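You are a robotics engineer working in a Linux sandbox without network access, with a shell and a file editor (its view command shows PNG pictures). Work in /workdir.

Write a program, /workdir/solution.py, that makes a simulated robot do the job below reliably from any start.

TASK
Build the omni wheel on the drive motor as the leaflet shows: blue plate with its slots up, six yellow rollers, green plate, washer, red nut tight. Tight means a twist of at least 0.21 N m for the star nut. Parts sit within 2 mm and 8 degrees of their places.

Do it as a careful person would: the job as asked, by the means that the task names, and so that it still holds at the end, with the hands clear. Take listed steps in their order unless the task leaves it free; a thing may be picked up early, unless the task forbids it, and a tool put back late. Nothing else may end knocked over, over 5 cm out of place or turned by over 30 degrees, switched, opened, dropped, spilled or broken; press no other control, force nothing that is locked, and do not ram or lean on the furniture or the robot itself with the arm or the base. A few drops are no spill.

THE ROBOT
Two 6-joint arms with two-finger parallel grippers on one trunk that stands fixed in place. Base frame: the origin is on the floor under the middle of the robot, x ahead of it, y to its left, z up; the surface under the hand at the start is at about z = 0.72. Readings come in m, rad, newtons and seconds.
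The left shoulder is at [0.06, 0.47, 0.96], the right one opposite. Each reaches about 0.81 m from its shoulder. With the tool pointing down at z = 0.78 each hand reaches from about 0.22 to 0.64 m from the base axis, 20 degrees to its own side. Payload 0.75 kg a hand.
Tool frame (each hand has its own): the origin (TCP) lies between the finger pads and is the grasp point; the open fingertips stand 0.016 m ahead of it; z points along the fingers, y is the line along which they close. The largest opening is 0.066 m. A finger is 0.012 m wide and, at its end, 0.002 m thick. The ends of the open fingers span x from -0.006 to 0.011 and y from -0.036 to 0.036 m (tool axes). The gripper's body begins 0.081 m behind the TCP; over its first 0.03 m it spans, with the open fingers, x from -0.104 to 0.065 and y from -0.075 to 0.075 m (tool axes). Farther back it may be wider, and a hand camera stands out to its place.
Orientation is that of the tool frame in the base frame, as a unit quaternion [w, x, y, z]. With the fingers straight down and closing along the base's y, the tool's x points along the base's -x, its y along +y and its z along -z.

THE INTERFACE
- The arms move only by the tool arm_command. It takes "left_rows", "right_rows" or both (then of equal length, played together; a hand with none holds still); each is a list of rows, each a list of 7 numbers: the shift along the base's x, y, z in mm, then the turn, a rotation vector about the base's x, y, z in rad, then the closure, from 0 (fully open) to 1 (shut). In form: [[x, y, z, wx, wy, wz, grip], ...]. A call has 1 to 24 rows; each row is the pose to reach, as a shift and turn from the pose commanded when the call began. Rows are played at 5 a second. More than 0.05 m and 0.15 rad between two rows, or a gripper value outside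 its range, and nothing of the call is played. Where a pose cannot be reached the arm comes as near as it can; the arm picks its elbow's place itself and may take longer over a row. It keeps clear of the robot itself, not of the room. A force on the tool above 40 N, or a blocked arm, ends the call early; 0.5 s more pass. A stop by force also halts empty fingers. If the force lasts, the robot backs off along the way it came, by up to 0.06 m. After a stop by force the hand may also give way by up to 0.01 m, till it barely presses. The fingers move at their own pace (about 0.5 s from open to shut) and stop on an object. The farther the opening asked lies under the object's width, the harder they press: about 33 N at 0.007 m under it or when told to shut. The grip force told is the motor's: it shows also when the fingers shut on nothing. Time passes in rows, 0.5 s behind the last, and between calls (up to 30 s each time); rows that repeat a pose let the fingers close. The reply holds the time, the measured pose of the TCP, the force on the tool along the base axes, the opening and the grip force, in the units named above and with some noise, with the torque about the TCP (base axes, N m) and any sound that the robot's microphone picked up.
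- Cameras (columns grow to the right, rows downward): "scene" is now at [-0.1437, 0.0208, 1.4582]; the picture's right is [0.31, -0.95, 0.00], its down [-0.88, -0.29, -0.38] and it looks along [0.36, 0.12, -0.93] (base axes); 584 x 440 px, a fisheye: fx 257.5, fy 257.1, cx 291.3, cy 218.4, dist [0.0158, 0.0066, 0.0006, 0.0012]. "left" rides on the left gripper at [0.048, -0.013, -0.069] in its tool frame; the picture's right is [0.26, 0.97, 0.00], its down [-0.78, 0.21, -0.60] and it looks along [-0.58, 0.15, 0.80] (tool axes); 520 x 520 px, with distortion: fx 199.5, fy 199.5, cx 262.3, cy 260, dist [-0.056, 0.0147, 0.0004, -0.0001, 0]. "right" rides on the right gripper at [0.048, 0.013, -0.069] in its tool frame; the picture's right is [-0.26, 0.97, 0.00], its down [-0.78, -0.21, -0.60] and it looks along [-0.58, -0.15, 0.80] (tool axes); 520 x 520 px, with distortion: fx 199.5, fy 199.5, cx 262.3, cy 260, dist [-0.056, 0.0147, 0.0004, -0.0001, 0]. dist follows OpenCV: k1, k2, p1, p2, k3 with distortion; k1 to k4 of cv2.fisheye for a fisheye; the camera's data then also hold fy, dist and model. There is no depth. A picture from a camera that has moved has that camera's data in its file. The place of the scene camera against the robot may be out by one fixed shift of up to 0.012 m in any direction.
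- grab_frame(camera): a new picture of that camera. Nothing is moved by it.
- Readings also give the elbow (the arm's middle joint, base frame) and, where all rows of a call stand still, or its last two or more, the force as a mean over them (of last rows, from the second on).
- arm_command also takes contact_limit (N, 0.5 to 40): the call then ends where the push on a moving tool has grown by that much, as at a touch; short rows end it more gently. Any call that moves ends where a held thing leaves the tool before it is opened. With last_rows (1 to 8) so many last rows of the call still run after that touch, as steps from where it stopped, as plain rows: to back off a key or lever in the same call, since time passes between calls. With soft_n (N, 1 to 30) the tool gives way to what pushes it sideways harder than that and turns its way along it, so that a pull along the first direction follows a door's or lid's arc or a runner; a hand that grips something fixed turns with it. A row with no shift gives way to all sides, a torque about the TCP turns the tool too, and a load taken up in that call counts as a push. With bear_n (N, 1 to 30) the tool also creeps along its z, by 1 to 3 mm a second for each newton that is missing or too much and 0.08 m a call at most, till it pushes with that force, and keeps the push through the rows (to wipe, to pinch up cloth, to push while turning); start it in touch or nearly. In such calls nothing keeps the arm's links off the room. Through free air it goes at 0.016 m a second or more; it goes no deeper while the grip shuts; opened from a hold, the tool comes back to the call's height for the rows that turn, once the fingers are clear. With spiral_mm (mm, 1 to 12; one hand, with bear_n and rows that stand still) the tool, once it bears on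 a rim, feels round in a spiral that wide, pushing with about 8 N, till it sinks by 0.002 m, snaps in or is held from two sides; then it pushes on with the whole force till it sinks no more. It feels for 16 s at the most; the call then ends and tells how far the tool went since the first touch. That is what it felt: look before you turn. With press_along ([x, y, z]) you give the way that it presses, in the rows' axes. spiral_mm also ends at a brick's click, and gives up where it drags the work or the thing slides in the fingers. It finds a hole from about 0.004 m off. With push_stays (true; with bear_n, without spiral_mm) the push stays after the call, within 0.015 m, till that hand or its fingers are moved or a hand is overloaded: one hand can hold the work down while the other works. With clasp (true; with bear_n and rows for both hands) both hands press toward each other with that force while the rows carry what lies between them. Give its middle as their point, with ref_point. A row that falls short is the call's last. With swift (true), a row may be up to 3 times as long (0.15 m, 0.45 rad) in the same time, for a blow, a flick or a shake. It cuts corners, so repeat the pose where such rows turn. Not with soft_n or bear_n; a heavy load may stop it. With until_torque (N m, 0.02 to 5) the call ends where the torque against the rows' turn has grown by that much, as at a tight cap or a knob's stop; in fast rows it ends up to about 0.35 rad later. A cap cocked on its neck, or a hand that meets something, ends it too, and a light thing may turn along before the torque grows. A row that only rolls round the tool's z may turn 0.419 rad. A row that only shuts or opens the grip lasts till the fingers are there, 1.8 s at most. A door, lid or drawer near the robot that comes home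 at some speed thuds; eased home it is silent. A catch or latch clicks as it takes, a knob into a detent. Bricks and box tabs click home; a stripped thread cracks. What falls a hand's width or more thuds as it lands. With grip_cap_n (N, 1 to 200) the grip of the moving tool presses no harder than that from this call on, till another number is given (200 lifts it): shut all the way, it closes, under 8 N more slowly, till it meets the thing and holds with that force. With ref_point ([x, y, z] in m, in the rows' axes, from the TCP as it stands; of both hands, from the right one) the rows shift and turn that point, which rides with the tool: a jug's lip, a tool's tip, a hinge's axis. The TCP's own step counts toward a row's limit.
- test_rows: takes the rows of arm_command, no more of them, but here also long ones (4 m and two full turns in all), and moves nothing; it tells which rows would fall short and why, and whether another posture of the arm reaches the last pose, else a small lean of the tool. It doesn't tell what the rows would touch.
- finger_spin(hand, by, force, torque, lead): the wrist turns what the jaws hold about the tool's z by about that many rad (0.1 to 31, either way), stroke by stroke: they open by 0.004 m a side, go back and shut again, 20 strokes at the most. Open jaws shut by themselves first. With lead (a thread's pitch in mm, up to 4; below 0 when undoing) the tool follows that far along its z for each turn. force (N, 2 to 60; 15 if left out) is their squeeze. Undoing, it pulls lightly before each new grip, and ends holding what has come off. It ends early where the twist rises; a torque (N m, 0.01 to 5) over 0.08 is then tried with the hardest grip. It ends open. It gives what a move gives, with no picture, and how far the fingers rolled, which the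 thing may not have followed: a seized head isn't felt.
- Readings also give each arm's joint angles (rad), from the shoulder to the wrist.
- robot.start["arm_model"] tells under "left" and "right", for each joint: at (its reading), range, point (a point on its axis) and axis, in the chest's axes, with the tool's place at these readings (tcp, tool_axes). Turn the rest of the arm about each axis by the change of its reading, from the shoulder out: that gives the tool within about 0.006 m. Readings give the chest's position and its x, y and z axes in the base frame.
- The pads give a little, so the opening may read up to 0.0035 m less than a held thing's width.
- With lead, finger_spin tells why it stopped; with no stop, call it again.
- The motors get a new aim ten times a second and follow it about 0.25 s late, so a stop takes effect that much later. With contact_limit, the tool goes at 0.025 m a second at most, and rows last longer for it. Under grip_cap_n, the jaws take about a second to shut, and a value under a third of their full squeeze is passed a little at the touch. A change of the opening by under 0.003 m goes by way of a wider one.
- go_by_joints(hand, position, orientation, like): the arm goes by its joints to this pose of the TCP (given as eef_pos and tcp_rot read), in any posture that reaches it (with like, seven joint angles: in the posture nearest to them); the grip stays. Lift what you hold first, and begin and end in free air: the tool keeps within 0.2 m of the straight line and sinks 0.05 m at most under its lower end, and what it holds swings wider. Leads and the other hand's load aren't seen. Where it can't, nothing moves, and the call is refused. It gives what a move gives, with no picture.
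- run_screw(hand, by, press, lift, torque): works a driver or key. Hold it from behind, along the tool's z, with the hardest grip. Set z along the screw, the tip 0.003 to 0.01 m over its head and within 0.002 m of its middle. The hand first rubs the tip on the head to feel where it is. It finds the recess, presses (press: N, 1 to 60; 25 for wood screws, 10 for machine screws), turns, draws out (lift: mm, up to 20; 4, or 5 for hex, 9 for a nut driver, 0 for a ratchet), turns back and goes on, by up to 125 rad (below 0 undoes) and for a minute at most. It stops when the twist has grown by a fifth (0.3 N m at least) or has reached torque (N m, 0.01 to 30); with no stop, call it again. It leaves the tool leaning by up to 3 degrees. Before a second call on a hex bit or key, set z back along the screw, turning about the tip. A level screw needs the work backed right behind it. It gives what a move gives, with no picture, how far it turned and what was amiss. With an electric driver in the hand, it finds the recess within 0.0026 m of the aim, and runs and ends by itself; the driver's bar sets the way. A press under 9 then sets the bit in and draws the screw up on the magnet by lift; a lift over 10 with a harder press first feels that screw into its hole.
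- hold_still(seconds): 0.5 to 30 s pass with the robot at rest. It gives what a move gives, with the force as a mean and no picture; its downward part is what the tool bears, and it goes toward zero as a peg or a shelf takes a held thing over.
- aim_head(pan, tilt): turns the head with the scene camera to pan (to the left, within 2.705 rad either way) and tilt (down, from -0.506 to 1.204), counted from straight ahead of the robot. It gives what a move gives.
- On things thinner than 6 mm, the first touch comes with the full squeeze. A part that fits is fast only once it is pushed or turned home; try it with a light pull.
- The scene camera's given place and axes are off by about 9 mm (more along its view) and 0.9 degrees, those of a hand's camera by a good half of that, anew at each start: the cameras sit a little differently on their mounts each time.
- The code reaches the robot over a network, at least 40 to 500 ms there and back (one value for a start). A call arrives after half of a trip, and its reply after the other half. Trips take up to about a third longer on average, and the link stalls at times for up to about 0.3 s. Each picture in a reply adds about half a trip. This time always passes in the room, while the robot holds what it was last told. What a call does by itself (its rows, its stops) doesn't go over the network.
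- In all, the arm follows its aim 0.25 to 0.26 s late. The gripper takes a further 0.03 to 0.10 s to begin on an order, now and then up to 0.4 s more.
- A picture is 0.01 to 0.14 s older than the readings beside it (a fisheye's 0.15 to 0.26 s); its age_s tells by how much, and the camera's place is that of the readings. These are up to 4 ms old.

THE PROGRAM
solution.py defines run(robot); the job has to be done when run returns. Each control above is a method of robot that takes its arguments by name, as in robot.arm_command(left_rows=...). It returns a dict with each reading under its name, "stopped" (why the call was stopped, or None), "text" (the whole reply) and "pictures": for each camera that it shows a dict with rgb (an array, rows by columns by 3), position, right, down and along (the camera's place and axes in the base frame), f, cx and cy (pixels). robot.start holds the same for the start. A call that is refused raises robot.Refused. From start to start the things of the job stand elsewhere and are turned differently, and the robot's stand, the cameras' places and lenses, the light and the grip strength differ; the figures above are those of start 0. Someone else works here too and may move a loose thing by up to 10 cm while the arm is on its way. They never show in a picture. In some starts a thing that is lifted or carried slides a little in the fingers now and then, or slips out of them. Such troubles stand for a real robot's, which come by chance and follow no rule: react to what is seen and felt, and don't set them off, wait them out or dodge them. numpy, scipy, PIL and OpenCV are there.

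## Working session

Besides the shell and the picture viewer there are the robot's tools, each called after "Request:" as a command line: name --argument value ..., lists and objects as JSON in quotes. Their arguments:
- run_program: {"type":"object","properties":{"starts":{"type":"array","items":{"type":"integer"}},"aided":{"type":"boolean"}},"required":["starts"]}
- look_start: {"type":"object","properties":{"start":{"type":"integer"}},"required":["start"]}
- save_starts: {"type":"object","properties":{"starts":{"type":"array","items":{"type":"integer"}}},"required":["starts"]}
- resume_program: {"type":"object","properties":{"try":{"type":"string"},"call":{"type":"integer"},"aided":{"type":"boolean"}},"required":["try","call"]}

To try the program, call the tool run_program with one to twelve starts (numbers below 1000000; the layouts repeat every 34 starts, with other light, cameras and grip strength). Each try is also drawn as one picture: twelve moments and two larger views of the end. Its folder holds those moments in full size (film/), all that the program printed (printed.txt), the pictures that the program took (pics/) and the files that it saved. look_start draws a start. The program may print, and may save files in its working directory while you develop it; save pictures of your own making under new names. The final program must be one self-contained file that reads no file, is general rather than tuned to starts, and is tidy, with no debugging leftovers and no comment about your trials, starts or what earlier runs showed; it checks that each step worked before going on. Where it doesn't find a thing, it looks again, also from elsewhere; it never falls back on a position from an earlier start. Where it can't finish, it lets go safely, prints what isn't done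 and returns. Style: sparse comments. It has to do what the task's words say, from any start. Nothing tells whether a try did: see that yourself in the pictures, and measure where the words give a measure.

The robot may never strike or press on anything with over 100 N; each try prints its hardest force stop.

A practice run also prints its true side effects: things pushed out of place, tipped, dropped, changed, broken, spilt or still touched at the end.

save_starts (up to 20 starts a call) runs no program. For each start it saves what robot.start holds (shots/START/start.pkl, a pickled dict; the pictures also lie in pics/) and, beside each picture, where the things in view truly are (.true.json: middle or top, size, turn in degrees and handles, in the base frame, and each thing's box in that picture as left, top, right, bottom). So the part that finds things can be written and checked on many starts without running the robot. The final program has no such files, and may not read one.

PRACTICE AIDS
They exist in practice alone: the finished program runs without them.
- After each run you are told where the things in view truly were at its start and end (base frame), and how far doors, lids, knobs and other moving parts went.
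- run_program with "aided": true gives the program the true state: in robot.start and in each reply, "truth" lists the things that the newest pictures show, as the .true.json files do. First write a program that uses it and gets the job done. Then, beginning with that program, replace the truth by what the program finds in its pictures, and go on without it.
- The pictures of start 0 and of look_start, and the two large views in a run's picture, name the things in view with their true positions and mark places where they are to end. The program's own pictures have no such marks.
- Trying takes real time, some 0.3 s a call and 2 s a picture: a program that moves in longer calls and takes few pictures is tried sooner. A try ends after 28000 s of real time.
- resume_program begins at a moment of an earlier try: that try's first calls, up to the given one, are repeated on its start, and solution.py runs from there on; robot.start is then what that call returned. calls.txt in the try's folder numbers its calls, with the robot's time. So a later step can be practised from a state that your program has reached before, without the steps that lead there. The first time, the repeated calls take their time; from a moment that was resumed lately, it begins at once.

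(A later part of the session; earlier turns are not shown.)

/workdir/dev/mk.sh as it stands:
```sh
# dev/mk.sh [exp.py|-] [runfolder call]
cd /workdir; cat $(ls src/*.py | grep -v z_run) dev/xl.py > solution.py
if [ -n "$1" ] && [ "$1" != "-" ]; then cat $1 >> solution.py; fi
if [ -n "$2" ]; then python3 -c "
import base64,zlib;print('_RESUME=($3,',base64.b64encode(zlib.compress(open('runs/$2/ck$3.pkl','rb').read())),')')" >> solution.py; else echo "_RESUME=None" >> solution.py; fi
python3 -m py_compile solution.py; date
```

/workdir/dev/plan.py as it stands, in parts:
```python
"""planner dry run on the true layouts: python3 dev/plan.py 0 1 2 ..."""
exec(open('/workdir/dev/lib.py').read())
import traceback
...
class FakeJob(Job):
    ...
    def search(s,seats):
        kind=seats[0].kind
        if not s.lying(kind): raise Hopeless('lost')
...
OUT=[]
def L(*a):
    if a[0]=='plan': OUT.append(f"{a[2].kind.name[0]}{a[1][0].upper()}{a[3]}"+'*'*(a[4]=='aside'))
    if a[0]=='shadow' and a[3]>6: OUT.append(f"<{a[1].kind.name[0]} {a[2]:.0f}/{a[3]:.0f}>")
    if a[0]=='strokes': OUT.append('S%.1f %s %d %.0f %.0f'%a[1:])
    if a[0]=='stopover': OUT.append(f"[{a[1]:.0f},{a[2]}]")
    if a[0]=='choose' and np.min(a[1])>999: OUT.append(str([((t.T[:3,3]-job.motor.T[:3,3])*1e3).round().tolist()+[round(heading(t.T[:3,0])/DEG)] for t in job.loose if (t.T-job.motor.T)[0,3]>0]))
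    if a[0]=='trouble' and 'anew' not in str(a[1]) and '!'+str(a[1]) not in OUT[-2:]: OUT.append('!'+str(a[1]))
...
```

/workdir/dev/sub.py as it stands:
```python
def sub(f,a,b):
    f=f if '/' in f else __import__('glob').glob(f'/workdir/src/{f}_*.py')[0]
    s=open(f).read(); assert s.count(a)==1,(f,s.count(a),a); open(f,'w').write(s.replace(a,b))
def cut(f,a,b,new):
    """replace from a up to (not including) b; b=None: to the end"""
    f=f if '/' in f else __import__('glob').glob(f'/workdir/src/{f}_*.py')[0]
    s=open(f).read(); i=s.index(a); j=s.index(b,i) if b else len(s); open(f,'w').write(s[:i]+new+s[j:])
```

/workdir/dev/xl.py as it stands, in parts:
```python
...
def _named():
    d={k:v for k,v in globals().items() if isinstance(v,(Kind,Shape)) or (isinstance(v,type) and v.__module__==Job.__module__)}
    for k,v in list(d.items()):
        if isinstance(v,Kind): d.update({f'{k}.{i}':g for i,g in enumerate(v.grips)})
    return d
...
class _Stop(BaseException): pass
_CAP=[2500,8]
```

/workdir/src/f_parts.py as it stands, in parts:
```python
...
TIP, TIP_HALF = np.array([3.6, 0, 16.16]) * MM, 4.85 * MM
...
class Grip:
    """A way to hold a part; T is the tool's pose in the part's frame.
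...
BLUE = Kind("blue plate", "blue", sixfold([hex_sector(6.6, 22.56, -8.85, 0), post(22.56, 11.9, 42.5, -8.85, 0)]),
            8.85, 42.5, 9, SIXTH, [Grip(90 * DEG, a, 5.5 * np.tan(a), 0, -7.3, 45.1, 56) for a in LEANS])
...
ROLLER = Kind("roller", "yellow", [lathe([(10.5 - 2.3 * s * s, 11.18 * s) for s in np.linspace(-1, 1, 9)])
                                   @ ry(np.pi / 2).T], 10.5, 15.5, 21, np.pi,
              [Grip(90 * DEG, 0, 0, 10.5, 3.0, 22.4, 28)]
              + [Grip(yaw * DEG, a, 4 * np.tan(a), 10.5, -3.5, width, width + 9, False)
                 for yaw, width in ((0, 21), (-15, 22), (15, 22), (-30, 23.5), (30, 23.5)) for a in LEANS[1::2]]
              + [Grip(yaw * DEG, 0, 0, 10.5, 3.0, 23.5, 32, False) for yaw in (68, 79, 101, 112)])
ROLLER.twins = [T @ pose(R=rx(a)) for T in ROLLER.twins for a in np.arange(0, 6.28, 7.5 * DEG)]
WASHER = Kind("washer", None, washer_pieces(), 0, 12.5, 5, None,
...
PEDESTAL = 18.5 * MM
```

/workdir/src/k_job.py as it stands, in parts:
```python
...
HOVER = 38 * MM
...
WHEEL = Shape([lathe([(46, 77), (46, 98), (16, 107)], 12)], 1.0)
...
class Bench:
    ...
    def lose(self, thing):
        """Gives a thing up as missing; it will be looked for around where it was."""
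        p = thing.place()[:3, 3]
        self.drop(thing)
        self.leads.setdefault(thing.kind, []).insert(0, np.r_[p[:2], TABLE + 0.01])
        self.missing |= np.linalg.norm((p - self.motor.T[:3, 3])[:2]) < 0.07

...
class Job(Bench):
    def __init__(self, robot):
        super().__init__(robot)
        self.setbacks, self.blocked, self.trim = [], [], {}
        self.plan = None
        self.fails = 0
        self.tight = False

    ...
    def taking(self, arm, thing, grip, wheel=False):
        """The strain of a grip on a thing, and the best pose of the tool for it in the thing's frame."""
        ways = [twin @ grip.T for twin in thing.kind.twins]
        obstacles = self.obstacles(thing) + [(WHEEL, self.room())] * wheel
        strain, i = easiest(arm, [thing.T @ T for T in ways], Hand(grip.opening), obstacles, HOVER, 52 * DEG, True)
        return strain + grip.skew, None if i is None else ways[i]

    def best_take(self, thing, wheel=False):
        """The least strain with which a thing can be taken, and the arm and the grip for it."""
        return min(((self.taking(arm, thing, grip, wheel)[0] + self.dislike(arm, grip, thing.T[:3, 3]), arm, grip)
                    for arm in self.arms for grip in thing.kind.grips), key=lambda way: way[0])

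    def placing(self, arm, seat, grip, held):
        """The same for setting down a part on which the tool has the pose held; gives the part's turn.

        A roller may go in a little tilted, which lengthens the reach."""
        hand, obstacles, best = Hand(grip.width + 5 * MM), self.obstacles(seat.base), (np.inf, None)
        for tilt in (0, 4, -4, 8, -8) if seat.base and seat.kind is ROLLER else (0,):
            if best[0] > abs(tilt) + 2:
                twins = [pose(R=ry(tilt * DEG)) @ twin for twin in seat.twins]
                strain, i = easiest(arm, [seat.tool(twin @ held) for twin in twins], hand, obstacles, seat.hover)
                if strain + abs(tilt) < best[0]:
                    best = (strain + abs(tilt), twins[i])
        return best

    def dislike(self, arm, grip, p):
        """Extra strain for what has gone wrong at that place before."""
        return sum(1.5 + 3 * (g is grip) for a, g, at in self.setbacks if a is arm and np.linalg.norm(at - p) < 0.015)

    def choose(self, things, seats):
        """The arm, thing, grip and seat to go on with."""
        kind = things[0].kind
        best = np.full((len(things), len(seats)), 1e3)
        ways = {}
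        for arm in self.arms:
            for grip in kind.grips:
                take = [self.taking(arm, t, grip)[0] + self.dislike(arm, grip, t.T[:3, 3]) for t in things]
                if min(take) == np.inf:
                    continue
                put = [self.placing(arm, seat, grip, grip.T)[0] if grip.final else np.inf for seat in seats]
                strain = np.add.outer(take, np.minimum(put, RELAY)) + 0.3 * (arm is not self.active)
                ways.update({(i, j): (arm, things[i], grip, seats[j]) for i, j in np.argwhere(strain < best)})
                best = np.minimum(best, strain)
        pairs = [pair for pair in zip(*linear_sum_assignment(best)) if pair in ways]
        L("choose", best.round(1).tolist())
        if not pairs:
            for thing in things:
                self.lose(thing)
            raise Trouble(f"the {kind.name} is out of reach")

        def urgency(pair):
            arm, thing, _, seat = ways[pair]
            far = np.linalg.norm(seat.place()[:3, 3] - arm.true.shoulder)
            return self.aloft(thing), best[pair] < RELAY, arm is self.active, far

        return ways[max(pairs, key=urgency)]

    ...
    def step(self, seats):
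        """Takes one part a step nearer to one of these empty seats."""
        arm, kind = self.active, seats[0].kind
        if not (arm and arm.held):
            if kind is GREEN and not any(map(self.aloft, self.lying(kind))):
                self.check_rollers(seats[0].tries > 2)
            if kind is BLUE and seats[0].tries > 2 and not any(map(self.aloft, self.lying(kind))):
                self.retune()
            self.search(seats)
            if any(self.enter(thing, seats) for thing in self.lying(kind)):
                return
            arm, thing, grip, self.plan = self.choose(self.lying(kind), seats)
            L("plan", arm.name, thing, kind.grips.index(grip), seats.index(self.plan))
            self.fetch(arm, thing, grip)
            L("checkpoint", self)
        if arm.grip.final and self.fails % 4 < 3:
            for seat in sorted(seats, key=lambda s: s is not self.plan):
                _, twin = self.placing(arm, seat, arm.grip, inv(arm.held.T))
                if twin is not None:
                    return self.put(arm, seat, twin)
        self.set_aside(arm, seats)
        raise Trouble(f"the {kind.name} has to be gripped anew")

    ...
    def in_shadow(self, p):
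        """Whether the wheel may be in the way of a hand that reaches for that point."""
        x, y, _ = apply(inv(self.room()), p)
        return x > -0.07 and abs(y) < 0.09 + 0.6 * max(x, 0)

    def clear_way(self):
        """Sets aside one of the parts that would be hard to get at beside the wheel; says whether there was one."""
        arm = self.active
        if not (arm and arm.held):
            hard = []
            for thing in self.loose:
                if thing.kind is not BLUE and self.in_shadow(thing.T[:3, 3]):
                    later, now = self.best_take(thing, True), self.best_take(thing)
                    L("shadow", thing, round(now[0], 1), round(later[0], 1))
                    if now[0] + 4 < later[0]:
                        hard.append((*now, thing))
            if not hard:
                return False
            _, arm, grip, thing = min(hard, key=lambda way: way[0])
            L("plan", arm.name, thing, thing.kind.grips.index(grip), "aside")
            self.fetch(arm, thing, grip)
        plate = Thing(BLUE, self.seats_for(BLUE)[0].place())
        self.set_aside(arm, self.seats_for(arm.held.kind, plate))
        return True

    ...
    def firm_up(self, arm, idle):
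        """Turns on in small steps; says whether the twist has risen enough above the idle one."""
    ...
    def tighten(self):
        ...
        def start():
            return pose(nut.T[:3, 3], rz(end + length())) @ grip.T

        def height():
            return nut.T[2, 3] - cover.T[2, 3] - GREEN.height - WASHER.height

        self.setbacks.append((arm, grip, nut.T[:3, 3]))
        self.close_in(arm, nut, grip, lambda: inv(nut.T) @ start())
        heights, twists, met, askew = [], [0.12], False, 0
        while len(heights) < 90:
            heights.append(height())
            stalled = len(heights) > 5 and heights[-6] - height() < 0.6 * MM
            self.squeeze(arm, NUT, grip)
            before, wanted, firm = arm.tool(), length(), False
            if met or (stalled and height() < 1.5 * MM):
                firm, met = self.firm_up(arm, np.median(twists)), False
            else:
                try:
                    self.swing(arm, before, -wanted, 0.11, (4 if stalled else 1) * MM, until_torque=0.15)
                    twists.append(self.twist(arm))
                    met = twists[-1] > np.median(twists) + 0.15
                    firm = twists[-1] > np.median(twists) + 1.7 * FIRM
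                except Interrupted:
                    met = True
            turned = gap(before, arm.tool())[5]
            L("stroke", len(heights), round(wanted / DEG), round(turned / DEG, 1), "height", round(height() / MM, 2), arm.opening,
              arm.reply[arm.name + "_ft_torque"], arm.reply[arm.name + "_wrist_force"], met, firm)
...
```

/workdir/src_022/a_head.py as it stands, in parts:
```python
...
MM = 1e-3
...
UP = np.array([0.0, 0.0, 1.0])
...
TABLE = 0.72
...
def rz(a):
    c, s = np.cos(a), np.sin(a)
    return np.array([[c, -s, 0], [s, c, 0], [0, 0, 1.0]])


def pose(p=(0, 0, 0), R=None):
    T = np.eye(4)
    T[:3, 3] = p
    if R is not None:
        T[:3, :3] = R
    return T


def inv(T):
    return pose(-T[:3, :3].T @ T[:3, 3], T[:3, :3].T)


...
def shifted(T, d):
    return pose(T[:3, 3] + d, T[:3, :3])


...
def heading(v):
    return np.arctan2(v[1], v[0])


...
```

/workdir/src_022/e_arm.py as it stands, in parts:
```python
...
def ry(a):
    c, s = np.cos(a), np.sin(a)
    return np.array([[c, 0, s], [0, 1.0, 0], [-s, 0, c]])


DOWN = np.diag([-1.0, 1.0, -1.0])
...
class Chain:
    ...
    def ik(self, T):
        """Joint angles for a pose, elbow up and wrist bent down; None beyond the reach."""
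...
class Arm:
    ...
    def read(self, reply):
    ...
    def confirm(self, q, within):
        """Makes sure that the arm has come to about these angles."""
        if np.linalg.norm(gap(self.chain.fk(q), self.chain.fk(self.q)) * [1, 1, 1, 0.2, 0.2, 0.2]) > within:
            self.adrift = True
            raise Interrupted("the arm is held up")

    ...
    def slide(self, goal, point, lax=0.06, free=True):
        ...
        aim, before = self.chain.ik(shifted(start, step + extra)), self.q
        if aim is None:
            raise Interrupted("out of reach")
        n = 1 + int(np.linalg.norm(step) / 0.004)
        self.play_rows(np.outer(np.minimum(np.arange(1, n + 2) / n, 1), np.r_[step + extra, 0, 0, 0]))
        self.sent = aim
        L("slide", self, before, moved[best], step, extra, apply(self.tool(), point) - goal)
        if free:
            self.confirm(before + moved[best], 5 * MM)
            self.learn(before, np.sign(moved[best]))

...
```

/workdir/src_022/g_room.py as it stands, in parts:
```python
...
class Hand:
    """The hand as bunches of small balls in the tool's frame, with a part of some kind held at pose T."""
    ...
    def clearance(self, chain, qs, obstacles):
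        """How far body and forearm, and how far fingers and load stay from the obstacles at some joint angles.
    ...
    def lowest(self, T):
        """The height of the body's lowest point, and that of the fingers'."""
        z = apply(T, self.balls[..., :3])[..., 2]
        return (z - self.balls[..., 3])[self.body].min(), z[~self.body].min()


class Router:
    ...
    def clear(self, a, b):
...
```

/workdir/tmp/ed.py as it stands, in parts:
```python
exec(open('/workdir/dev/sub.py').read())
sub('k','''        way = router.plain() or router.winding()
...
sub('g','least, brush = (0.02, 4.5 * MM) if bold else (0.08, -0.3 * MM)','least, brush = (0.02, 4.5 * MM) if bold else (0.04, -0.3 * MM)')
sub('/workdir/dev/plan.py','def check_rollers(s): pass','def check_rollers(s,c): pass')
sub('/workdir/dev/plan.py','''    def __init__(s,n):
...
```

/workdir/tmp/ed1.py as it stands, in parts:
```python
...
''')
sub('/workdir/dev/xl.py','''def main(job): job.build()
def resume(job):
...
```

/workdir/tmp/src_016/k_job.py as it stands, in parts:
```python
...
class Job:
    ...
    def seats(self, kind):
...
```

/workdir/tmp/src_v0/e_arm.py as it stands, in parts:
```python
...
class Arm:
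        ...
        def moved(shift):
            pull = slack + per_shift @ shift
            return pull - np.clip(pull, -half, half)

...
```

View /workdir/tmp/a.png

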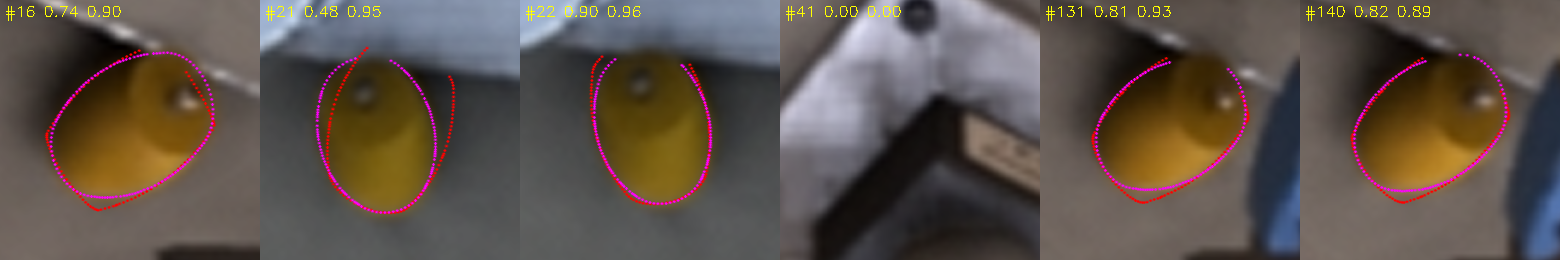

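```bash
cd /workdir && cat > tmp/e.py <<'E'
exec(open('dev/sub.py').read())
sub('f','''ROLLER.twins = [''','''# The grip for a roller in a tight corner, whose pose is searched for each time.
PINCH = Grip(0, 0, 0, 10.5, -2, 23.5, 33, False)
ROLLER.twins = [''')
s=open('src/g_room.py').read().rstrip('\n')
s+='''


def pinch(arm, roller, obstacles, rise, start=None):
    """Searches all tilts of the hand for the most room to pinch a roller at pose roller, near start if that is given.

    Gives the room, the tool's pose and a start for the next search."""
    hand, dice = Hand(PINCH.opening), np.random.default_rng(0)

    def tool(x):
        R = rz(x[0]) @ ry(-x[1]) @ rz(x[2]) @ DOWN
        return pose(roller[:3, 3] - R @ (TIP + [3 * MM * np.sin(x[3]), 0, -2 * MM]), R)

    def room(x):
        T = tool(x)
        qs = [arm.true.ik(shifted(T, s * rise * UP)) for s in (0, 0.4, 1)]
        body, tips = hand.lowest(T)
        least = min(0.2 * (min(map(arm.chain.ease, qs)) - 0.025), tips - TABLE + 3 * MM, body - TABLE - 0.017,
                    0.05 * (0.65 - abs(T[:3, 1] @ roller[:3, 0])))
        if least < -0.02:
            return least - 1
        wide, fine, _ = hand.clearance(arm.true, qs, obstacles)
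        return min(least, wide.min(), fine.min() + 2 * MM)

    def climb(x, step):
        best = room(x)
        for k in range(250):
            y = x + dice.normal(size=4) * [1, 0.5, 1, 5] * step * 0.988 ** k
            best, x = max((best, x), (room(y), y), key=lambda b: b[0])
        return best, tool(x), x

    if start is not None:
        return climb(start, 0.04)
    toward = heading(roller[:3, 3] - arm.true.shoulder)
    starts = sorted(dice.uniform([toward - 1.3, 0, -3.2, -1], [toward + 1.3, 1, 3.2, 1], (1200, 4)), key=room)
    return max((climb(x, 0.15) for x in starts[-4:]), key=lambda b: b[0])

'''
open('src/g_room.py','w').write(s)
sub('k','''        self.setbacks, self.blocked, self.trim = [], [], {}
''','''        self.setbacks, self.blocked, self.trim, self.pinches = [], [], {}, {}
''')
sub('k','''        ways = [twin @ grip.T for twin in thing.kind.twins]
        obstacles = self.obstacles(thing) + [(WHEEL, self.room())] * wheel
''','''        obstacles = self.obstacles(thing) + [(WHEEL, self.room())] * wheel
        if grip is PINCH:
            room, T, self.pinches[arm] = pinch(arm, thing.T, obstacles, HOVER, self.pinches.get(arm))
            L("pinch", arm.name, round(room / MM, 1), self.pinches[arm])
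            return (14 - room / MM, inv(thing.T) @ T) if room > -3 * MM else (np.inf, None)
        ways = [twin @ grip.T for twin in thing.kind.twins]
''')
cut('k','''        return min(((self.taking(arm, thing, grip, wheel)[0]''','''    def placing(''','''        def ways(grips):
            return [(self.taking(arm, thing, grip, wheel)[0] + self.dislike(arm, grip, thing.T[:3, 3]), arm, grip)
                    for arm in self.arms for grip in grips]

        found = ways(thing.kind.grips)
        if thing.kind is ROLLER and not wheel and min(way[0] for way in found) > 14:
            self.pinches.clear()
            found += ways([PINCH])
        return min(found, key=lambda way: way[0])

''')
sub('k','''        if not pairs:
            for thing in things:
                self.lose(thing)
''','''        if not pairs:
            for thing in things:
                strain, arm, grip = self.best_take(thing)
                if strain < np.inf:
                    return arm, thing, grip, seats[0]
            for thing in things:
                self.lose(thing)
''')
sub('k','''            hard = []
            for thing in self.loose:
                if thing.kind is not BLUE and self.in_shadow(thing.T[:3, 3]):
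                    later, now = self.best_take(thing, True), self.best_take(thing)
                    L("shadow", thing, round(now[0], 1), round(later[0], 1))
                    if now[0] + 4 < later[0]:
                        hard.append((*now, thing))
            if not hard:
                return False
            _, arm, grip, thing = min(hard, key=lambda way: way[0])
            L("plan", arm.name, thing, thing.kind.grips.index(grip), "aside")
''','''            hard = []
            for thing in self.loose:
                if thing.kind is not BLUE and self.in_shadow(thing.T[:3, 3]):
                    later, now = self.best_take(thing, True), self.best_take(thing)
                    L("shadow", thing, round(now[0], 1), round(later[0], 1))
                    if now[0] + 4 < later[0]:
                        hard.append((*now, thing))
            if not hard:
                return False
            _, arm, grip, thing = min(hard, key=lambda way: way[0])
            L("plan", arm.name, thing, (list(thing.kind.grips) + [PINCH]).index(grip), "aside")
''')
sub('k','L("plan", arm.name, thing, kind.grips.index(grip), seats','L("plan", arm.name, thing, (list(kind.grips) + [PINCH]).index(grip), seats')
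# the warm start belongs to one arm and one roller
sub('k','self.pinches[arm] = pinch(arm, thing.T, obstacles, HOVER, self.pinches.get(arm))','self.pinches[arm, thing] = pinch(arm, thing.T, obstacles, HOVER, self.pinches.get((arm, thing)))')
sub('k','round(room / MM, 1), self.pinches[arm])','round(room / MM, 1), self.pinches[arm, thing])')
sub('k','''            self.pinches.clear()
''','''            self.pinches = {key: start for key, start in self.pinches.items() if key[1] is not thing}
''')
sub('/workdir/dev/plan.py',"    if a[0]=='strokes'","    if a[0]=='pinch': OUT.append(f'p{a[1][0]}{a[2]}')\n    if a[0]=='strokes'")
sub('/workdir/dev/xl.py',"isinstance(v,(Kind,Shape))","isinstance(v,(Kind,Shape,Grip))")
sub('/workdir/dev/lib.py',"isinstance(v,(Kind,Shape))","isinstance(v,(Kind,Shape,Grip))")
E
python3 tmp/e.py; (python3 dev/plan.py 1 123 & python3 dev/plan.py 23 21; wait)
```

```text
1 [0.5   0.015] pl-1.6 pr2.0 <r 12/inf> rR25* pr2.1 pr2.1 [5,0] bR4 rR0 rR0 rL0 rL0 rL0 rR4 [8,5] rR0 gR16 wR4 nR5 S5.0 left 5 -82 72 70
23 [0.45  0.065] <r 8/inf> pl4.4 pr-1025.0 <r 10/inf> rL14* [4,0] pl4.4 pr-1025.0 <r 10/inf> rL25* pl4.4 pl4.4 [4,0] bR5 rL0 rL0 rL0 rL0 rL0 rL0 gR17 wR5 nL3 S1.4 left 2 -106 132 79
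123 [0.45  0.065] <r 8/inf> pl4.2 pr-1021.8 <r 10/inf> rL14* [4,0] pl4.2 pr-1021.8 <r 10/inf> rL25* pl4.3 pl4.3 [4,0] bR5 rR0 rL0 rL0 rL0 rL0 rL0 gR13 wR5 nL3 S1.4 left 2 -106 132 83
21 [ 0.45  -0.035] pl0.7 pr5.3 <r 9/inf> <n 7/inf> nR13* [5,1] pl0.7 pr5.3 <r 9/inf> rR25* pr5.4 pr5.4 [3,0] bR3 rR0 rR0 rL0 rL0 rL0 rL0 gR14 wR2 nR0 S1.8 right 3 -24 132 135
```

```bash
cd /workdir && grep -h " stroke \| firm \|strokes\|trouble" runs/022_start30/log.txt | sed -n 4,75p | cut -c1-170
```

```text
 418   800 trouble the nut has to be gripped anew
 448   847 strokes 1.0442579517159003 left 2 -97.53590240832048 132.0
 459   866 stroke 1 128 -11.6 height 7.8 0.027 [0.27, -0.01, -0.08] [-1.3, 1.7, -1.5] True False
 468   876 firm -6.4 0.13 0.0272 [6.4, -6.5, 0.3]
 469   877 firm -9.0 0.09 0.0272 [5.7, -6.9, 1.1]
 470   879 firm -12.2 0.1 0.0272 [7.4, -6.6, 0.4]
 471   880 firm -15.3 0.12 0.0272 [8.3, -8.0, -0.3]
 472   882 firm -17.8 0.12 0.0272 [4.7, -5.2, 0.0]
 473   883 firm -20.8 0.14 0.0272 [6.0, -5.5, -0.1]
 474   885 firm -23.8 0.1 0.0272 [5.9, -4.1, -0.5]
 475   886 firm -26.9 0.08 0.0272 [4.5, -4.7, -0.7]
 476   888 firm -30.2 0.08 0.0272 [4.2, -4.2, -0.4]
 477   889 firm -32.9 0.08 0.0272 [5.1, -3.5, -1.4]
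 478   890 firm -36.2 0.06 0.0272 [5.6, -5.3, -0.4]
 479   892 firm -38.7 0.11 0.0272 [5.5, -5.2, -1.6]
 479   892 stroke 2 117 -38.7 height 7.85 0.0272 [0.22, 0.26, 0.11] [5.5, -5.2, -1.6] False False
 484   902 stroke 3 77 -76.9 height 7.34 0.0272 [0.13, 0.18, 0.05] [-4.1, 3.5, 0.9] False False
 489   913 stroke 4 121 -16.1 height 7.23 0.0271 [0.25, -0.03, -0.1] [-1.5, 1.3, -3.3] True False
 497   923 firm -6.1 0.09 0.0272 [6.7, -5.9, -1.2]
 498   924 firm -9.0 0.09 0.0272 [5.0, -4.5, -2.0]
 499   926 firm -11.9 0.07 0.0272 [6.9, -5.1, -2.0]
 500   927 firm -15.0 0.07 0.0272 [6.7, -4.6, -1.8]
 501   929 firm -18.0 0.13 0.0272 [6.1, -5.9, -2.0]
 502   930 firm -20.8 0.05 0.0272 [5.9, -5.3, -2.5]
 503   932 firm -23.8 0.11 0.0272 [5.5, -4.7, -1.4]
 504   933 firm -26.9 0.05 0.0272 [3.3, -4.1, -4.8]
 505   934 firm -29.9 0.1 0.0272 [2.1, -3.1, -7.1]
 506   936 firm -33.0 0.1 0.0272 [4.4, -4.5, -5.1]
 507   937 firm -36.0 0.04 0.0272 [1.9, -2.2, -6.4]
 508   939 firm -38.6 0.09 0.0272 [0.9, -2.0, -6.0]
 508   939 stroke 5 105 -38.6 height 7.16 0.0272 [-0.13, -0.17, 0.09] [0.9, -2.0, -6.0] False False
 514   948 stroke 6 127 -19.5 height 7.09 0.0269 [0.08, -0.18, -0.09] [-3.9, 1.3, -2.4] True False
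 521   957 firm -6.2 0.1 0.0273 [5.8, -5.7, -2.2]
 522   959 firm -9.1 0.12 0.0273 [5.8, -6.0, -1.0]
 523   960 firm -11.8 0.11 0.0273 [5.5, -5.4, -0.8]
 524   962 firm -14.9 0.07 0.0273 [4.8, -5.2, -4.1]
 525   963 firm -18.1 0.07 0.0273 [6.5, -4.6, -2.2]
 526   964 firm -20.7 0.11 0.0273 [5.7, -6.3, -3.8]
 527   966 firm -23.6 0.09 0.0273 [5.9, -4.4, -5.5]
 528   967 firm -26.7 0.09 0.0273 [6.2, -6.0, -2.4]
 529   969 firm -29.7 0.04 0.0273 [4.7, -5.0, -5.9]
 530   970 firm -32.7 0.12 0.0273 [3.5, -3.9, -6.6]
 531   972 firm -35.9 0.06 0.0273 [5.9, -5.5, -4.6]
 532   973 firm -38.6 0.08 0.0273 [3.3, -4.8, -6.9]
 532   973 stroke 7 108 -38.6 height 7.04 0.0273 [-0.08, -0.16, 0.08] [3.3, -4.8, -6.9] False False
 538   983 stroke 8 129 -11.4 height 6.89 0.0272 [0.22, 0.11, -0.12] [-1.6, 1.4, -2.4] True False
 545   991 firm -6.0 0.09 0.0271 [8.0, -6.4, -1.6]
 546   993 firm -8.9 0.1 0.0271 [5.9, -6.4, -1.3]
 547   994 firm -12.0 0.09 0.0271 [6.2, -5.9, -2.4]
 548   996 firm -15.1 0.12 0.0271 [5.9, -5.6, -2.0]
 549   997 firm -18.1 0.11 0.0271 [6.2, -4.8, -2.7]
 550   999 firm -21.0 0.11 0.0271 [6.2, -6.7, -2.3]
 551  1000 firm -24.2 0.1 0.0271 [7.2, -5.0, -2.0]
 552  1002 firm -27.1 0.12 0.0271 [4.7, -4.8, -2.0]
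 553  1003 firm -29.9 0.07 0.0271 [5.4, -5.1, -2.0]
 554  1004 firm -32.7 0.08 0.0271 [4.6, -4.3, -3.3]
 555  1006 firm -35.7 0.1 0.0271 [6.4, -4.8, -1.3]
 556  1007 firm -38.8 0.09 0.0271 [6.3, -5.8, -4.8]
 556  1007 stroke 9 118 -38.8 height 6.88 0.0271 [-0.06, -0.07, 0.09] [6.3, -5.8, -4.8] False False
 562  1016 stroke 10 79 -19.0 height 6.59 0.0271 [0.13, -0.15, -0.1] [-1.7, 1.0, -0.6] True False
 569  1026 firm -6.2 0.12 0.0271 [6.3, -6.0, -1.0]
 570  1027 firm -9.0 0.07 0.0271 [5.2, -6.2, -0.8]
 571  1028 firm -12.1 0.1 0.0271 [6.2, -5.1, -0.7]
 572  1030 firm -15.0 0.1 0.0271 [5.9, -5.9, -1.8]
 573  1032 firm -18.1 0.08 0.0271 [6.6, -7.1, -1.4]
 574  1033 firm -20.9 0.1 0.0271 [6.3, -6.5, -1.1]
 575  1034 firm -24.1 0.07 0.0271 [6.5, -5.9, -1.4]
 576  1036 firm -27.0 0.12 0.0271 [6.8, -5.9, -1.0]
 577  1037 firm -30.2 0.12 0.0271 [5.1, -6.4, -1.3]
 578  1039 firm -33.1 0.11 0.0271 [6.0, -5.7, -0.7]
 579  1040 firm -35.5 0.08 0.0271 [4.9, -4.8, -2.9]
 580  1042 firm -38.7 0.1 0.0271 [4.0, -4.3, -4.6]
```

```bash
cd /workdir && for s in 9 16 30 12 20; do echo "== $s"; grep -v "fit#" runs/022_start$s/log.txt | grep -B3 "held up" | cut -c1-175; done
```

```text
== 9
 373   717 held [-0.8, -0.1, 1.2, 0.7, 1.3, 0.4] roller@[415.6, 152.9, 851.1] yaw -60.3 tilt 1.0 | err [-6.4, 5.9, 1.1] yaw -0.3 tilt 21
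 374   721   follow r err [0.7, -1.0, 2.9, -0.3, -0.4, 0.1] half [4.8, 8.5, 5.2, 4.8, 2.1, 3.2] bend 0.52
 375   722   slide [-0.9, 0.8, -8.9] extra [-0.3, 0.1, -0.3] err [-2.4, -1.2, -5.7] | q-pred [3.0, 6.8, 0.1, 2.5, 6.9, -3.5] pred [2, 15, 0, -11, -11, 17]
 375   722 trouble the arm is held up
--
 390   744   slide [-0.5, 1.9, 2.8] extra [0.0, 0.2, 0.5] err [-0.1, -2.0, -2.2] | q-pred [-0.6, -1.7, 8.1, -0.7, 1.6, 4.6] pred [2, 5, -21, 11, 14, -14]
 391   747   follow r err [-0.3, -1.0, -4.0, -0.5, -0.0, -0.1] half [5.7, 11.9, 8.3, 4.4, 3.0, 4.8] bend 0.52
 392   748   slide [0.2, 1.0, -1.9] extra [-0.1, -0.7, -3.0] err [-0.6, -2.1, -6.0] | q-pred [-0.0, 7.7, 0.2, 3.5, 4.7, -3.9] pred [0, 4, 0, -5, -6, 7]
 392   748 trouble the arm is held up
--
 560  1043 seen washer@[460.5, -74.2, 733.7] yaw 0.7 tilt 0.4 | err [-7.5, 4.8, 2.7] yaw -0.0 tilt 0
 560  1043 gate [1.5, 2.4, -4.5, 0.9, 0.5, 0.4]
 561  1046   slide [1.7, 2.1, -8.3] extra [0.1, 0.0, -0.1] err [0.8, -3.0, 4.9] | q-pred [-1.4, -2.8, -8.4, -1.6, 2.2, -0.9] pred [5, 15, -1, -13, -13, 18]
 561  1046 trouble the arm is held up
== 16
 163   365 seen roller@[514.8, -180.3, 736.9] yaw 29.4 tilt 0.3 | err [-8.2, 0.7, -1.1] yaw -1.6 tilt 0
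 164   367   follow r err [-0.3, -0.5, -1.9, -0.0, 0.3, -0.3] half [4.2, 8.7, 7.8, 1.7, 1.6, 2.5] bend 0.94
 165   368   slide [0.4, 0.6, -4.1] extra [-0.6, -0.3, -0.8] err [-3.3, -1.3, -3.8] | q-pred [0.1, 8.0, -0.9, -0.8, 7.9, 3.1] pred [1, 7, 0, 1, -8, -3]
 165   368 trouble the arm is held up
== 30
 285   552 seen green plate@[595.5, 3.4, 726.7] yaw -8.1 tilt 0.4 | err [2.5, 6.4, -1.3] yaw 0.9 tilt 0
 286   555   follow l err [-0.6, -1.8, -0.8, 0.0, 0.2, -0.2] half [4.0, 10.4, 9.1, 2.7, 2.9, 6.0] bend 0.66
 287   556   slide [0.6, 1.8, -5.2] extra [3.0, 3.1, -0.2] err [-0.4, -3.9, 4.8] | q-pred [-4.8, -4.9, -0.6, -3.3, -6.7, 5.8] pred [5, 9, 0, -27, -6, 34]
 287   556 trouble the arm is held up
== 12
 102   234 gate [2.0, -1.7, 4.3, 2.2, -2.0, -1.3]
 103   240   follow l err [0.2, -0.4, -2.0, -0.3, -0.4, -0.2] half [5.0, 4.3, 10.5, 2.4, 3.0, 4.8] bend 0.69
 104   241   slide [-0.5, 0.7, -4.1] extra [1.5, 0.1, -1.0] err [-0.9, 1.4, -4.9] | q-pred [-0.8, 6.3, 2.0, 2.3, 1.6, -2.7] pred [0, 4, 6, 3, -6, -4]
 104   241 trouble the arm is held up
== 20
 242   494 gate [-1.4, 0.5, -0.7, 0.9, 0.5, -0.3]
 243   498   slide [-1.2, 0.4, -5.5] extra [0.5, -0.4, 2.4] err [-0.9, 1.2, -4.4] | q-pred [0.2, 3.6, 6.9, 0.3, -3.1, 1.1] pred [-1, -1, 20, 0, -15, -1]
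 244   499   slide [1.1, -1.3, 1.2] extra [0.2, -0.1, -5.6] err [1.4, -1.8, 5.4] | q-pred [-0.7, -2.4, -10.6, 0.7, 1.2, -1.4] pred [0, 0, -6, 0, 0, 0]
 244   499 trouble the arm is held up
--
 400   777 held [-0.4, -0.1, 0.2, -0.6, -0.8, 0.1] nut@[488.8, 18.8, 887.5] yaw 44.9 tilt 0.4 | err [-11.2, 5.8, -1.5] yaw 0.9 tilt 1
 401   780   follow r err [-1.3, 0.7, -8.6, -0.5, 0.1, 0.2] half [5.5, 9.4, 8.7, 2.4, 2.9, 4.6] bend 0.54
 402   781   slide [1.4, -0.3, 2.6] extra [5.6, -1.4, 3.7] err [0.0, 1.7, 6.7] | q-pred [0.0, -10.9, 0.4, 4.7, -1.9, -2.7] pred [-2, 17, -42, 2, 35, -5]
 402   781 trouble the arm is held up
--
 407   786 held [-0.4, -0.2, 0.3, -0.8, -0.8, 0.1] nut@[487.1, 20.3, 880.7] yaw 45.6 tilt 0.4 | err [-10.9, 6.3, -0.3] yaw 0.6 tilt 1
 408   788   follow r err [-1.1, -1.0, 0.3, -0.3, 0.4, -0.0] half [5.0, 9.2, 8.1, 2.3, 1.9, 4.7] bend 0.52
 409   789   slide [1.3, 1.2, -6.3] extra [-0.4, -0.1, -0.5] err [-0.6, -0.0, 5.3] | q-pred [0.2, -11.9, 6.1, 0.2, -0.3, 1.2] pred [0, 11, 0, 0, -12, 1]
 409   789 trouble the arm is held up
```

```bash
cd /workdir && cat > tmp/s.py <<'E'
import re,glob,numpy as np
good=[];bad=[]
for run in sorted(glob.glob('runs/02[012]_*')):
    L=open(run+'/log.txt').read().split('\n'); plan=None
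    for i,l in enumerate(L):
        if ' plan ' in l: plan=l
        if ' slide ' in l: sl=np.array(eval(re.search(r'err (\[.*?\])',l).group(1)))
        if ' seen ' in l: seen=l
        m=re.search(r' closed ([\d.]+)',l)
        if m and 'roller' in plan and plan.split()[-2]=='0':
            w=float(m.group(1))*1e3; yaw=np.radians(float(re.search(r'yaw (\S+)',seen).group(1))); e=[sl[0]*np.cos(yaw)+sl[1]*np.sin(yaw),-sl[0]*np.sin(yaw)+sl[1]*np.cos(yaw),sl[2]]
            h=next((x for x in L[i:i+12] if ' held [' in x),None)
            if 19<w<23 and h: good.append(e+eval(re.search(r'held (\[.*?\])',h).group(1)))
            else: print(run[5:],l.split()[0],plan.split()[3],round(w,1),np.round(e,1))
g=np.array(good); print(len(g)); print(np.percentile(g,[2,10,50,90,98],axis=0).round(1))
E
python3 tmp/s.py
```

```text
020_start10 186 left 24.6 [ 0.1  0.2 -0. ]
020_start25 269 left 26.0 [0.6 0.2 0.3]
021_start11 109 left 24.8 [-0.1 -0.4  0.5]
021_start24 128 right 25.6 [-0.8 -1.8  0.2]
021_start24 190 left 25.7 [-1.1  0.9 -0.1]
021_start9 111 left 26.5 [ 0.2 -0.   0.3]
021_start9 125 left 25.5 [-0.5 -0.1  0.1]
021_start9 246 left 26.2 [-0.5  0.1 -0.9]
022_start23 116 left 26.4 [ 1.3 -1.1  3. ]
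022_start26 169 left 26.6 [-0.7 -0.7  1.5]
022_start26 187 left 25.9 [-0.6  0.5  1.6]
022_start26 278 left 25.7 [-0.7 -0.3  0.9]
022_start9 202 left 26.3 [1.  0.7 0.9]
022_start9 218 left 26.2 [0.6 0.5 0.5]
022_start9 240 left 24.9 [ 0.3 -0.3 -0.1]
218
[[-1.7 -1.9 -0.5 -2.5 -0.4 -0.7 -1.6 -2.3 -1.4]
 [-0.6 -1.1 -0.1 -1.1 -0.3 -0.3 -0.9 -1.5 -0.8]
 [ 0.1  0.   0.5  0.4  0.   0.4 -0.1 -0.1 -0.1]
 [ 0.8  0.8  1.6  1.7  0.2  1.7  0.8  1.2  0.5]
 [ 1.3  1.9  2.3  2.5  0.5  2.8  1.2  2.   1.4]]
```

```bash
cd /workdir && cat > tmp/e.py <<'E'
exec(open('dev/sub.py').read())
sub('e','self.confirm(before + moved[best], 5 * MM)','self.confirm(before + moved[best], 7.5 * MM)')
sub('k','heights, twists, met, askew = [], [0.12], False, 0','heights, twists, met, askew, alarm = [], [0.12], False, 0, 0.15')
sub('k','''                firm, met = self.firm_up(arm, np.median(twists)), False
''','''                firm = self.firm_up(arm, np.median(twists))
                # The joints' friction alone may stop a stroke.
                met, alarm = False, min(alarm + 0.04 * met, 0.31)
''')
sub('k','until_torque=0.15)','until_torque=alarm)')
sub('/workdir/dev/xl.py','_CAP=[2500,8]','_CAP=[2600,14]')
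E
python3 tmp/e.py; sh dev/mk.sh -
```

```text
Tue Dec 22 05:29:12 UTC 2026
```

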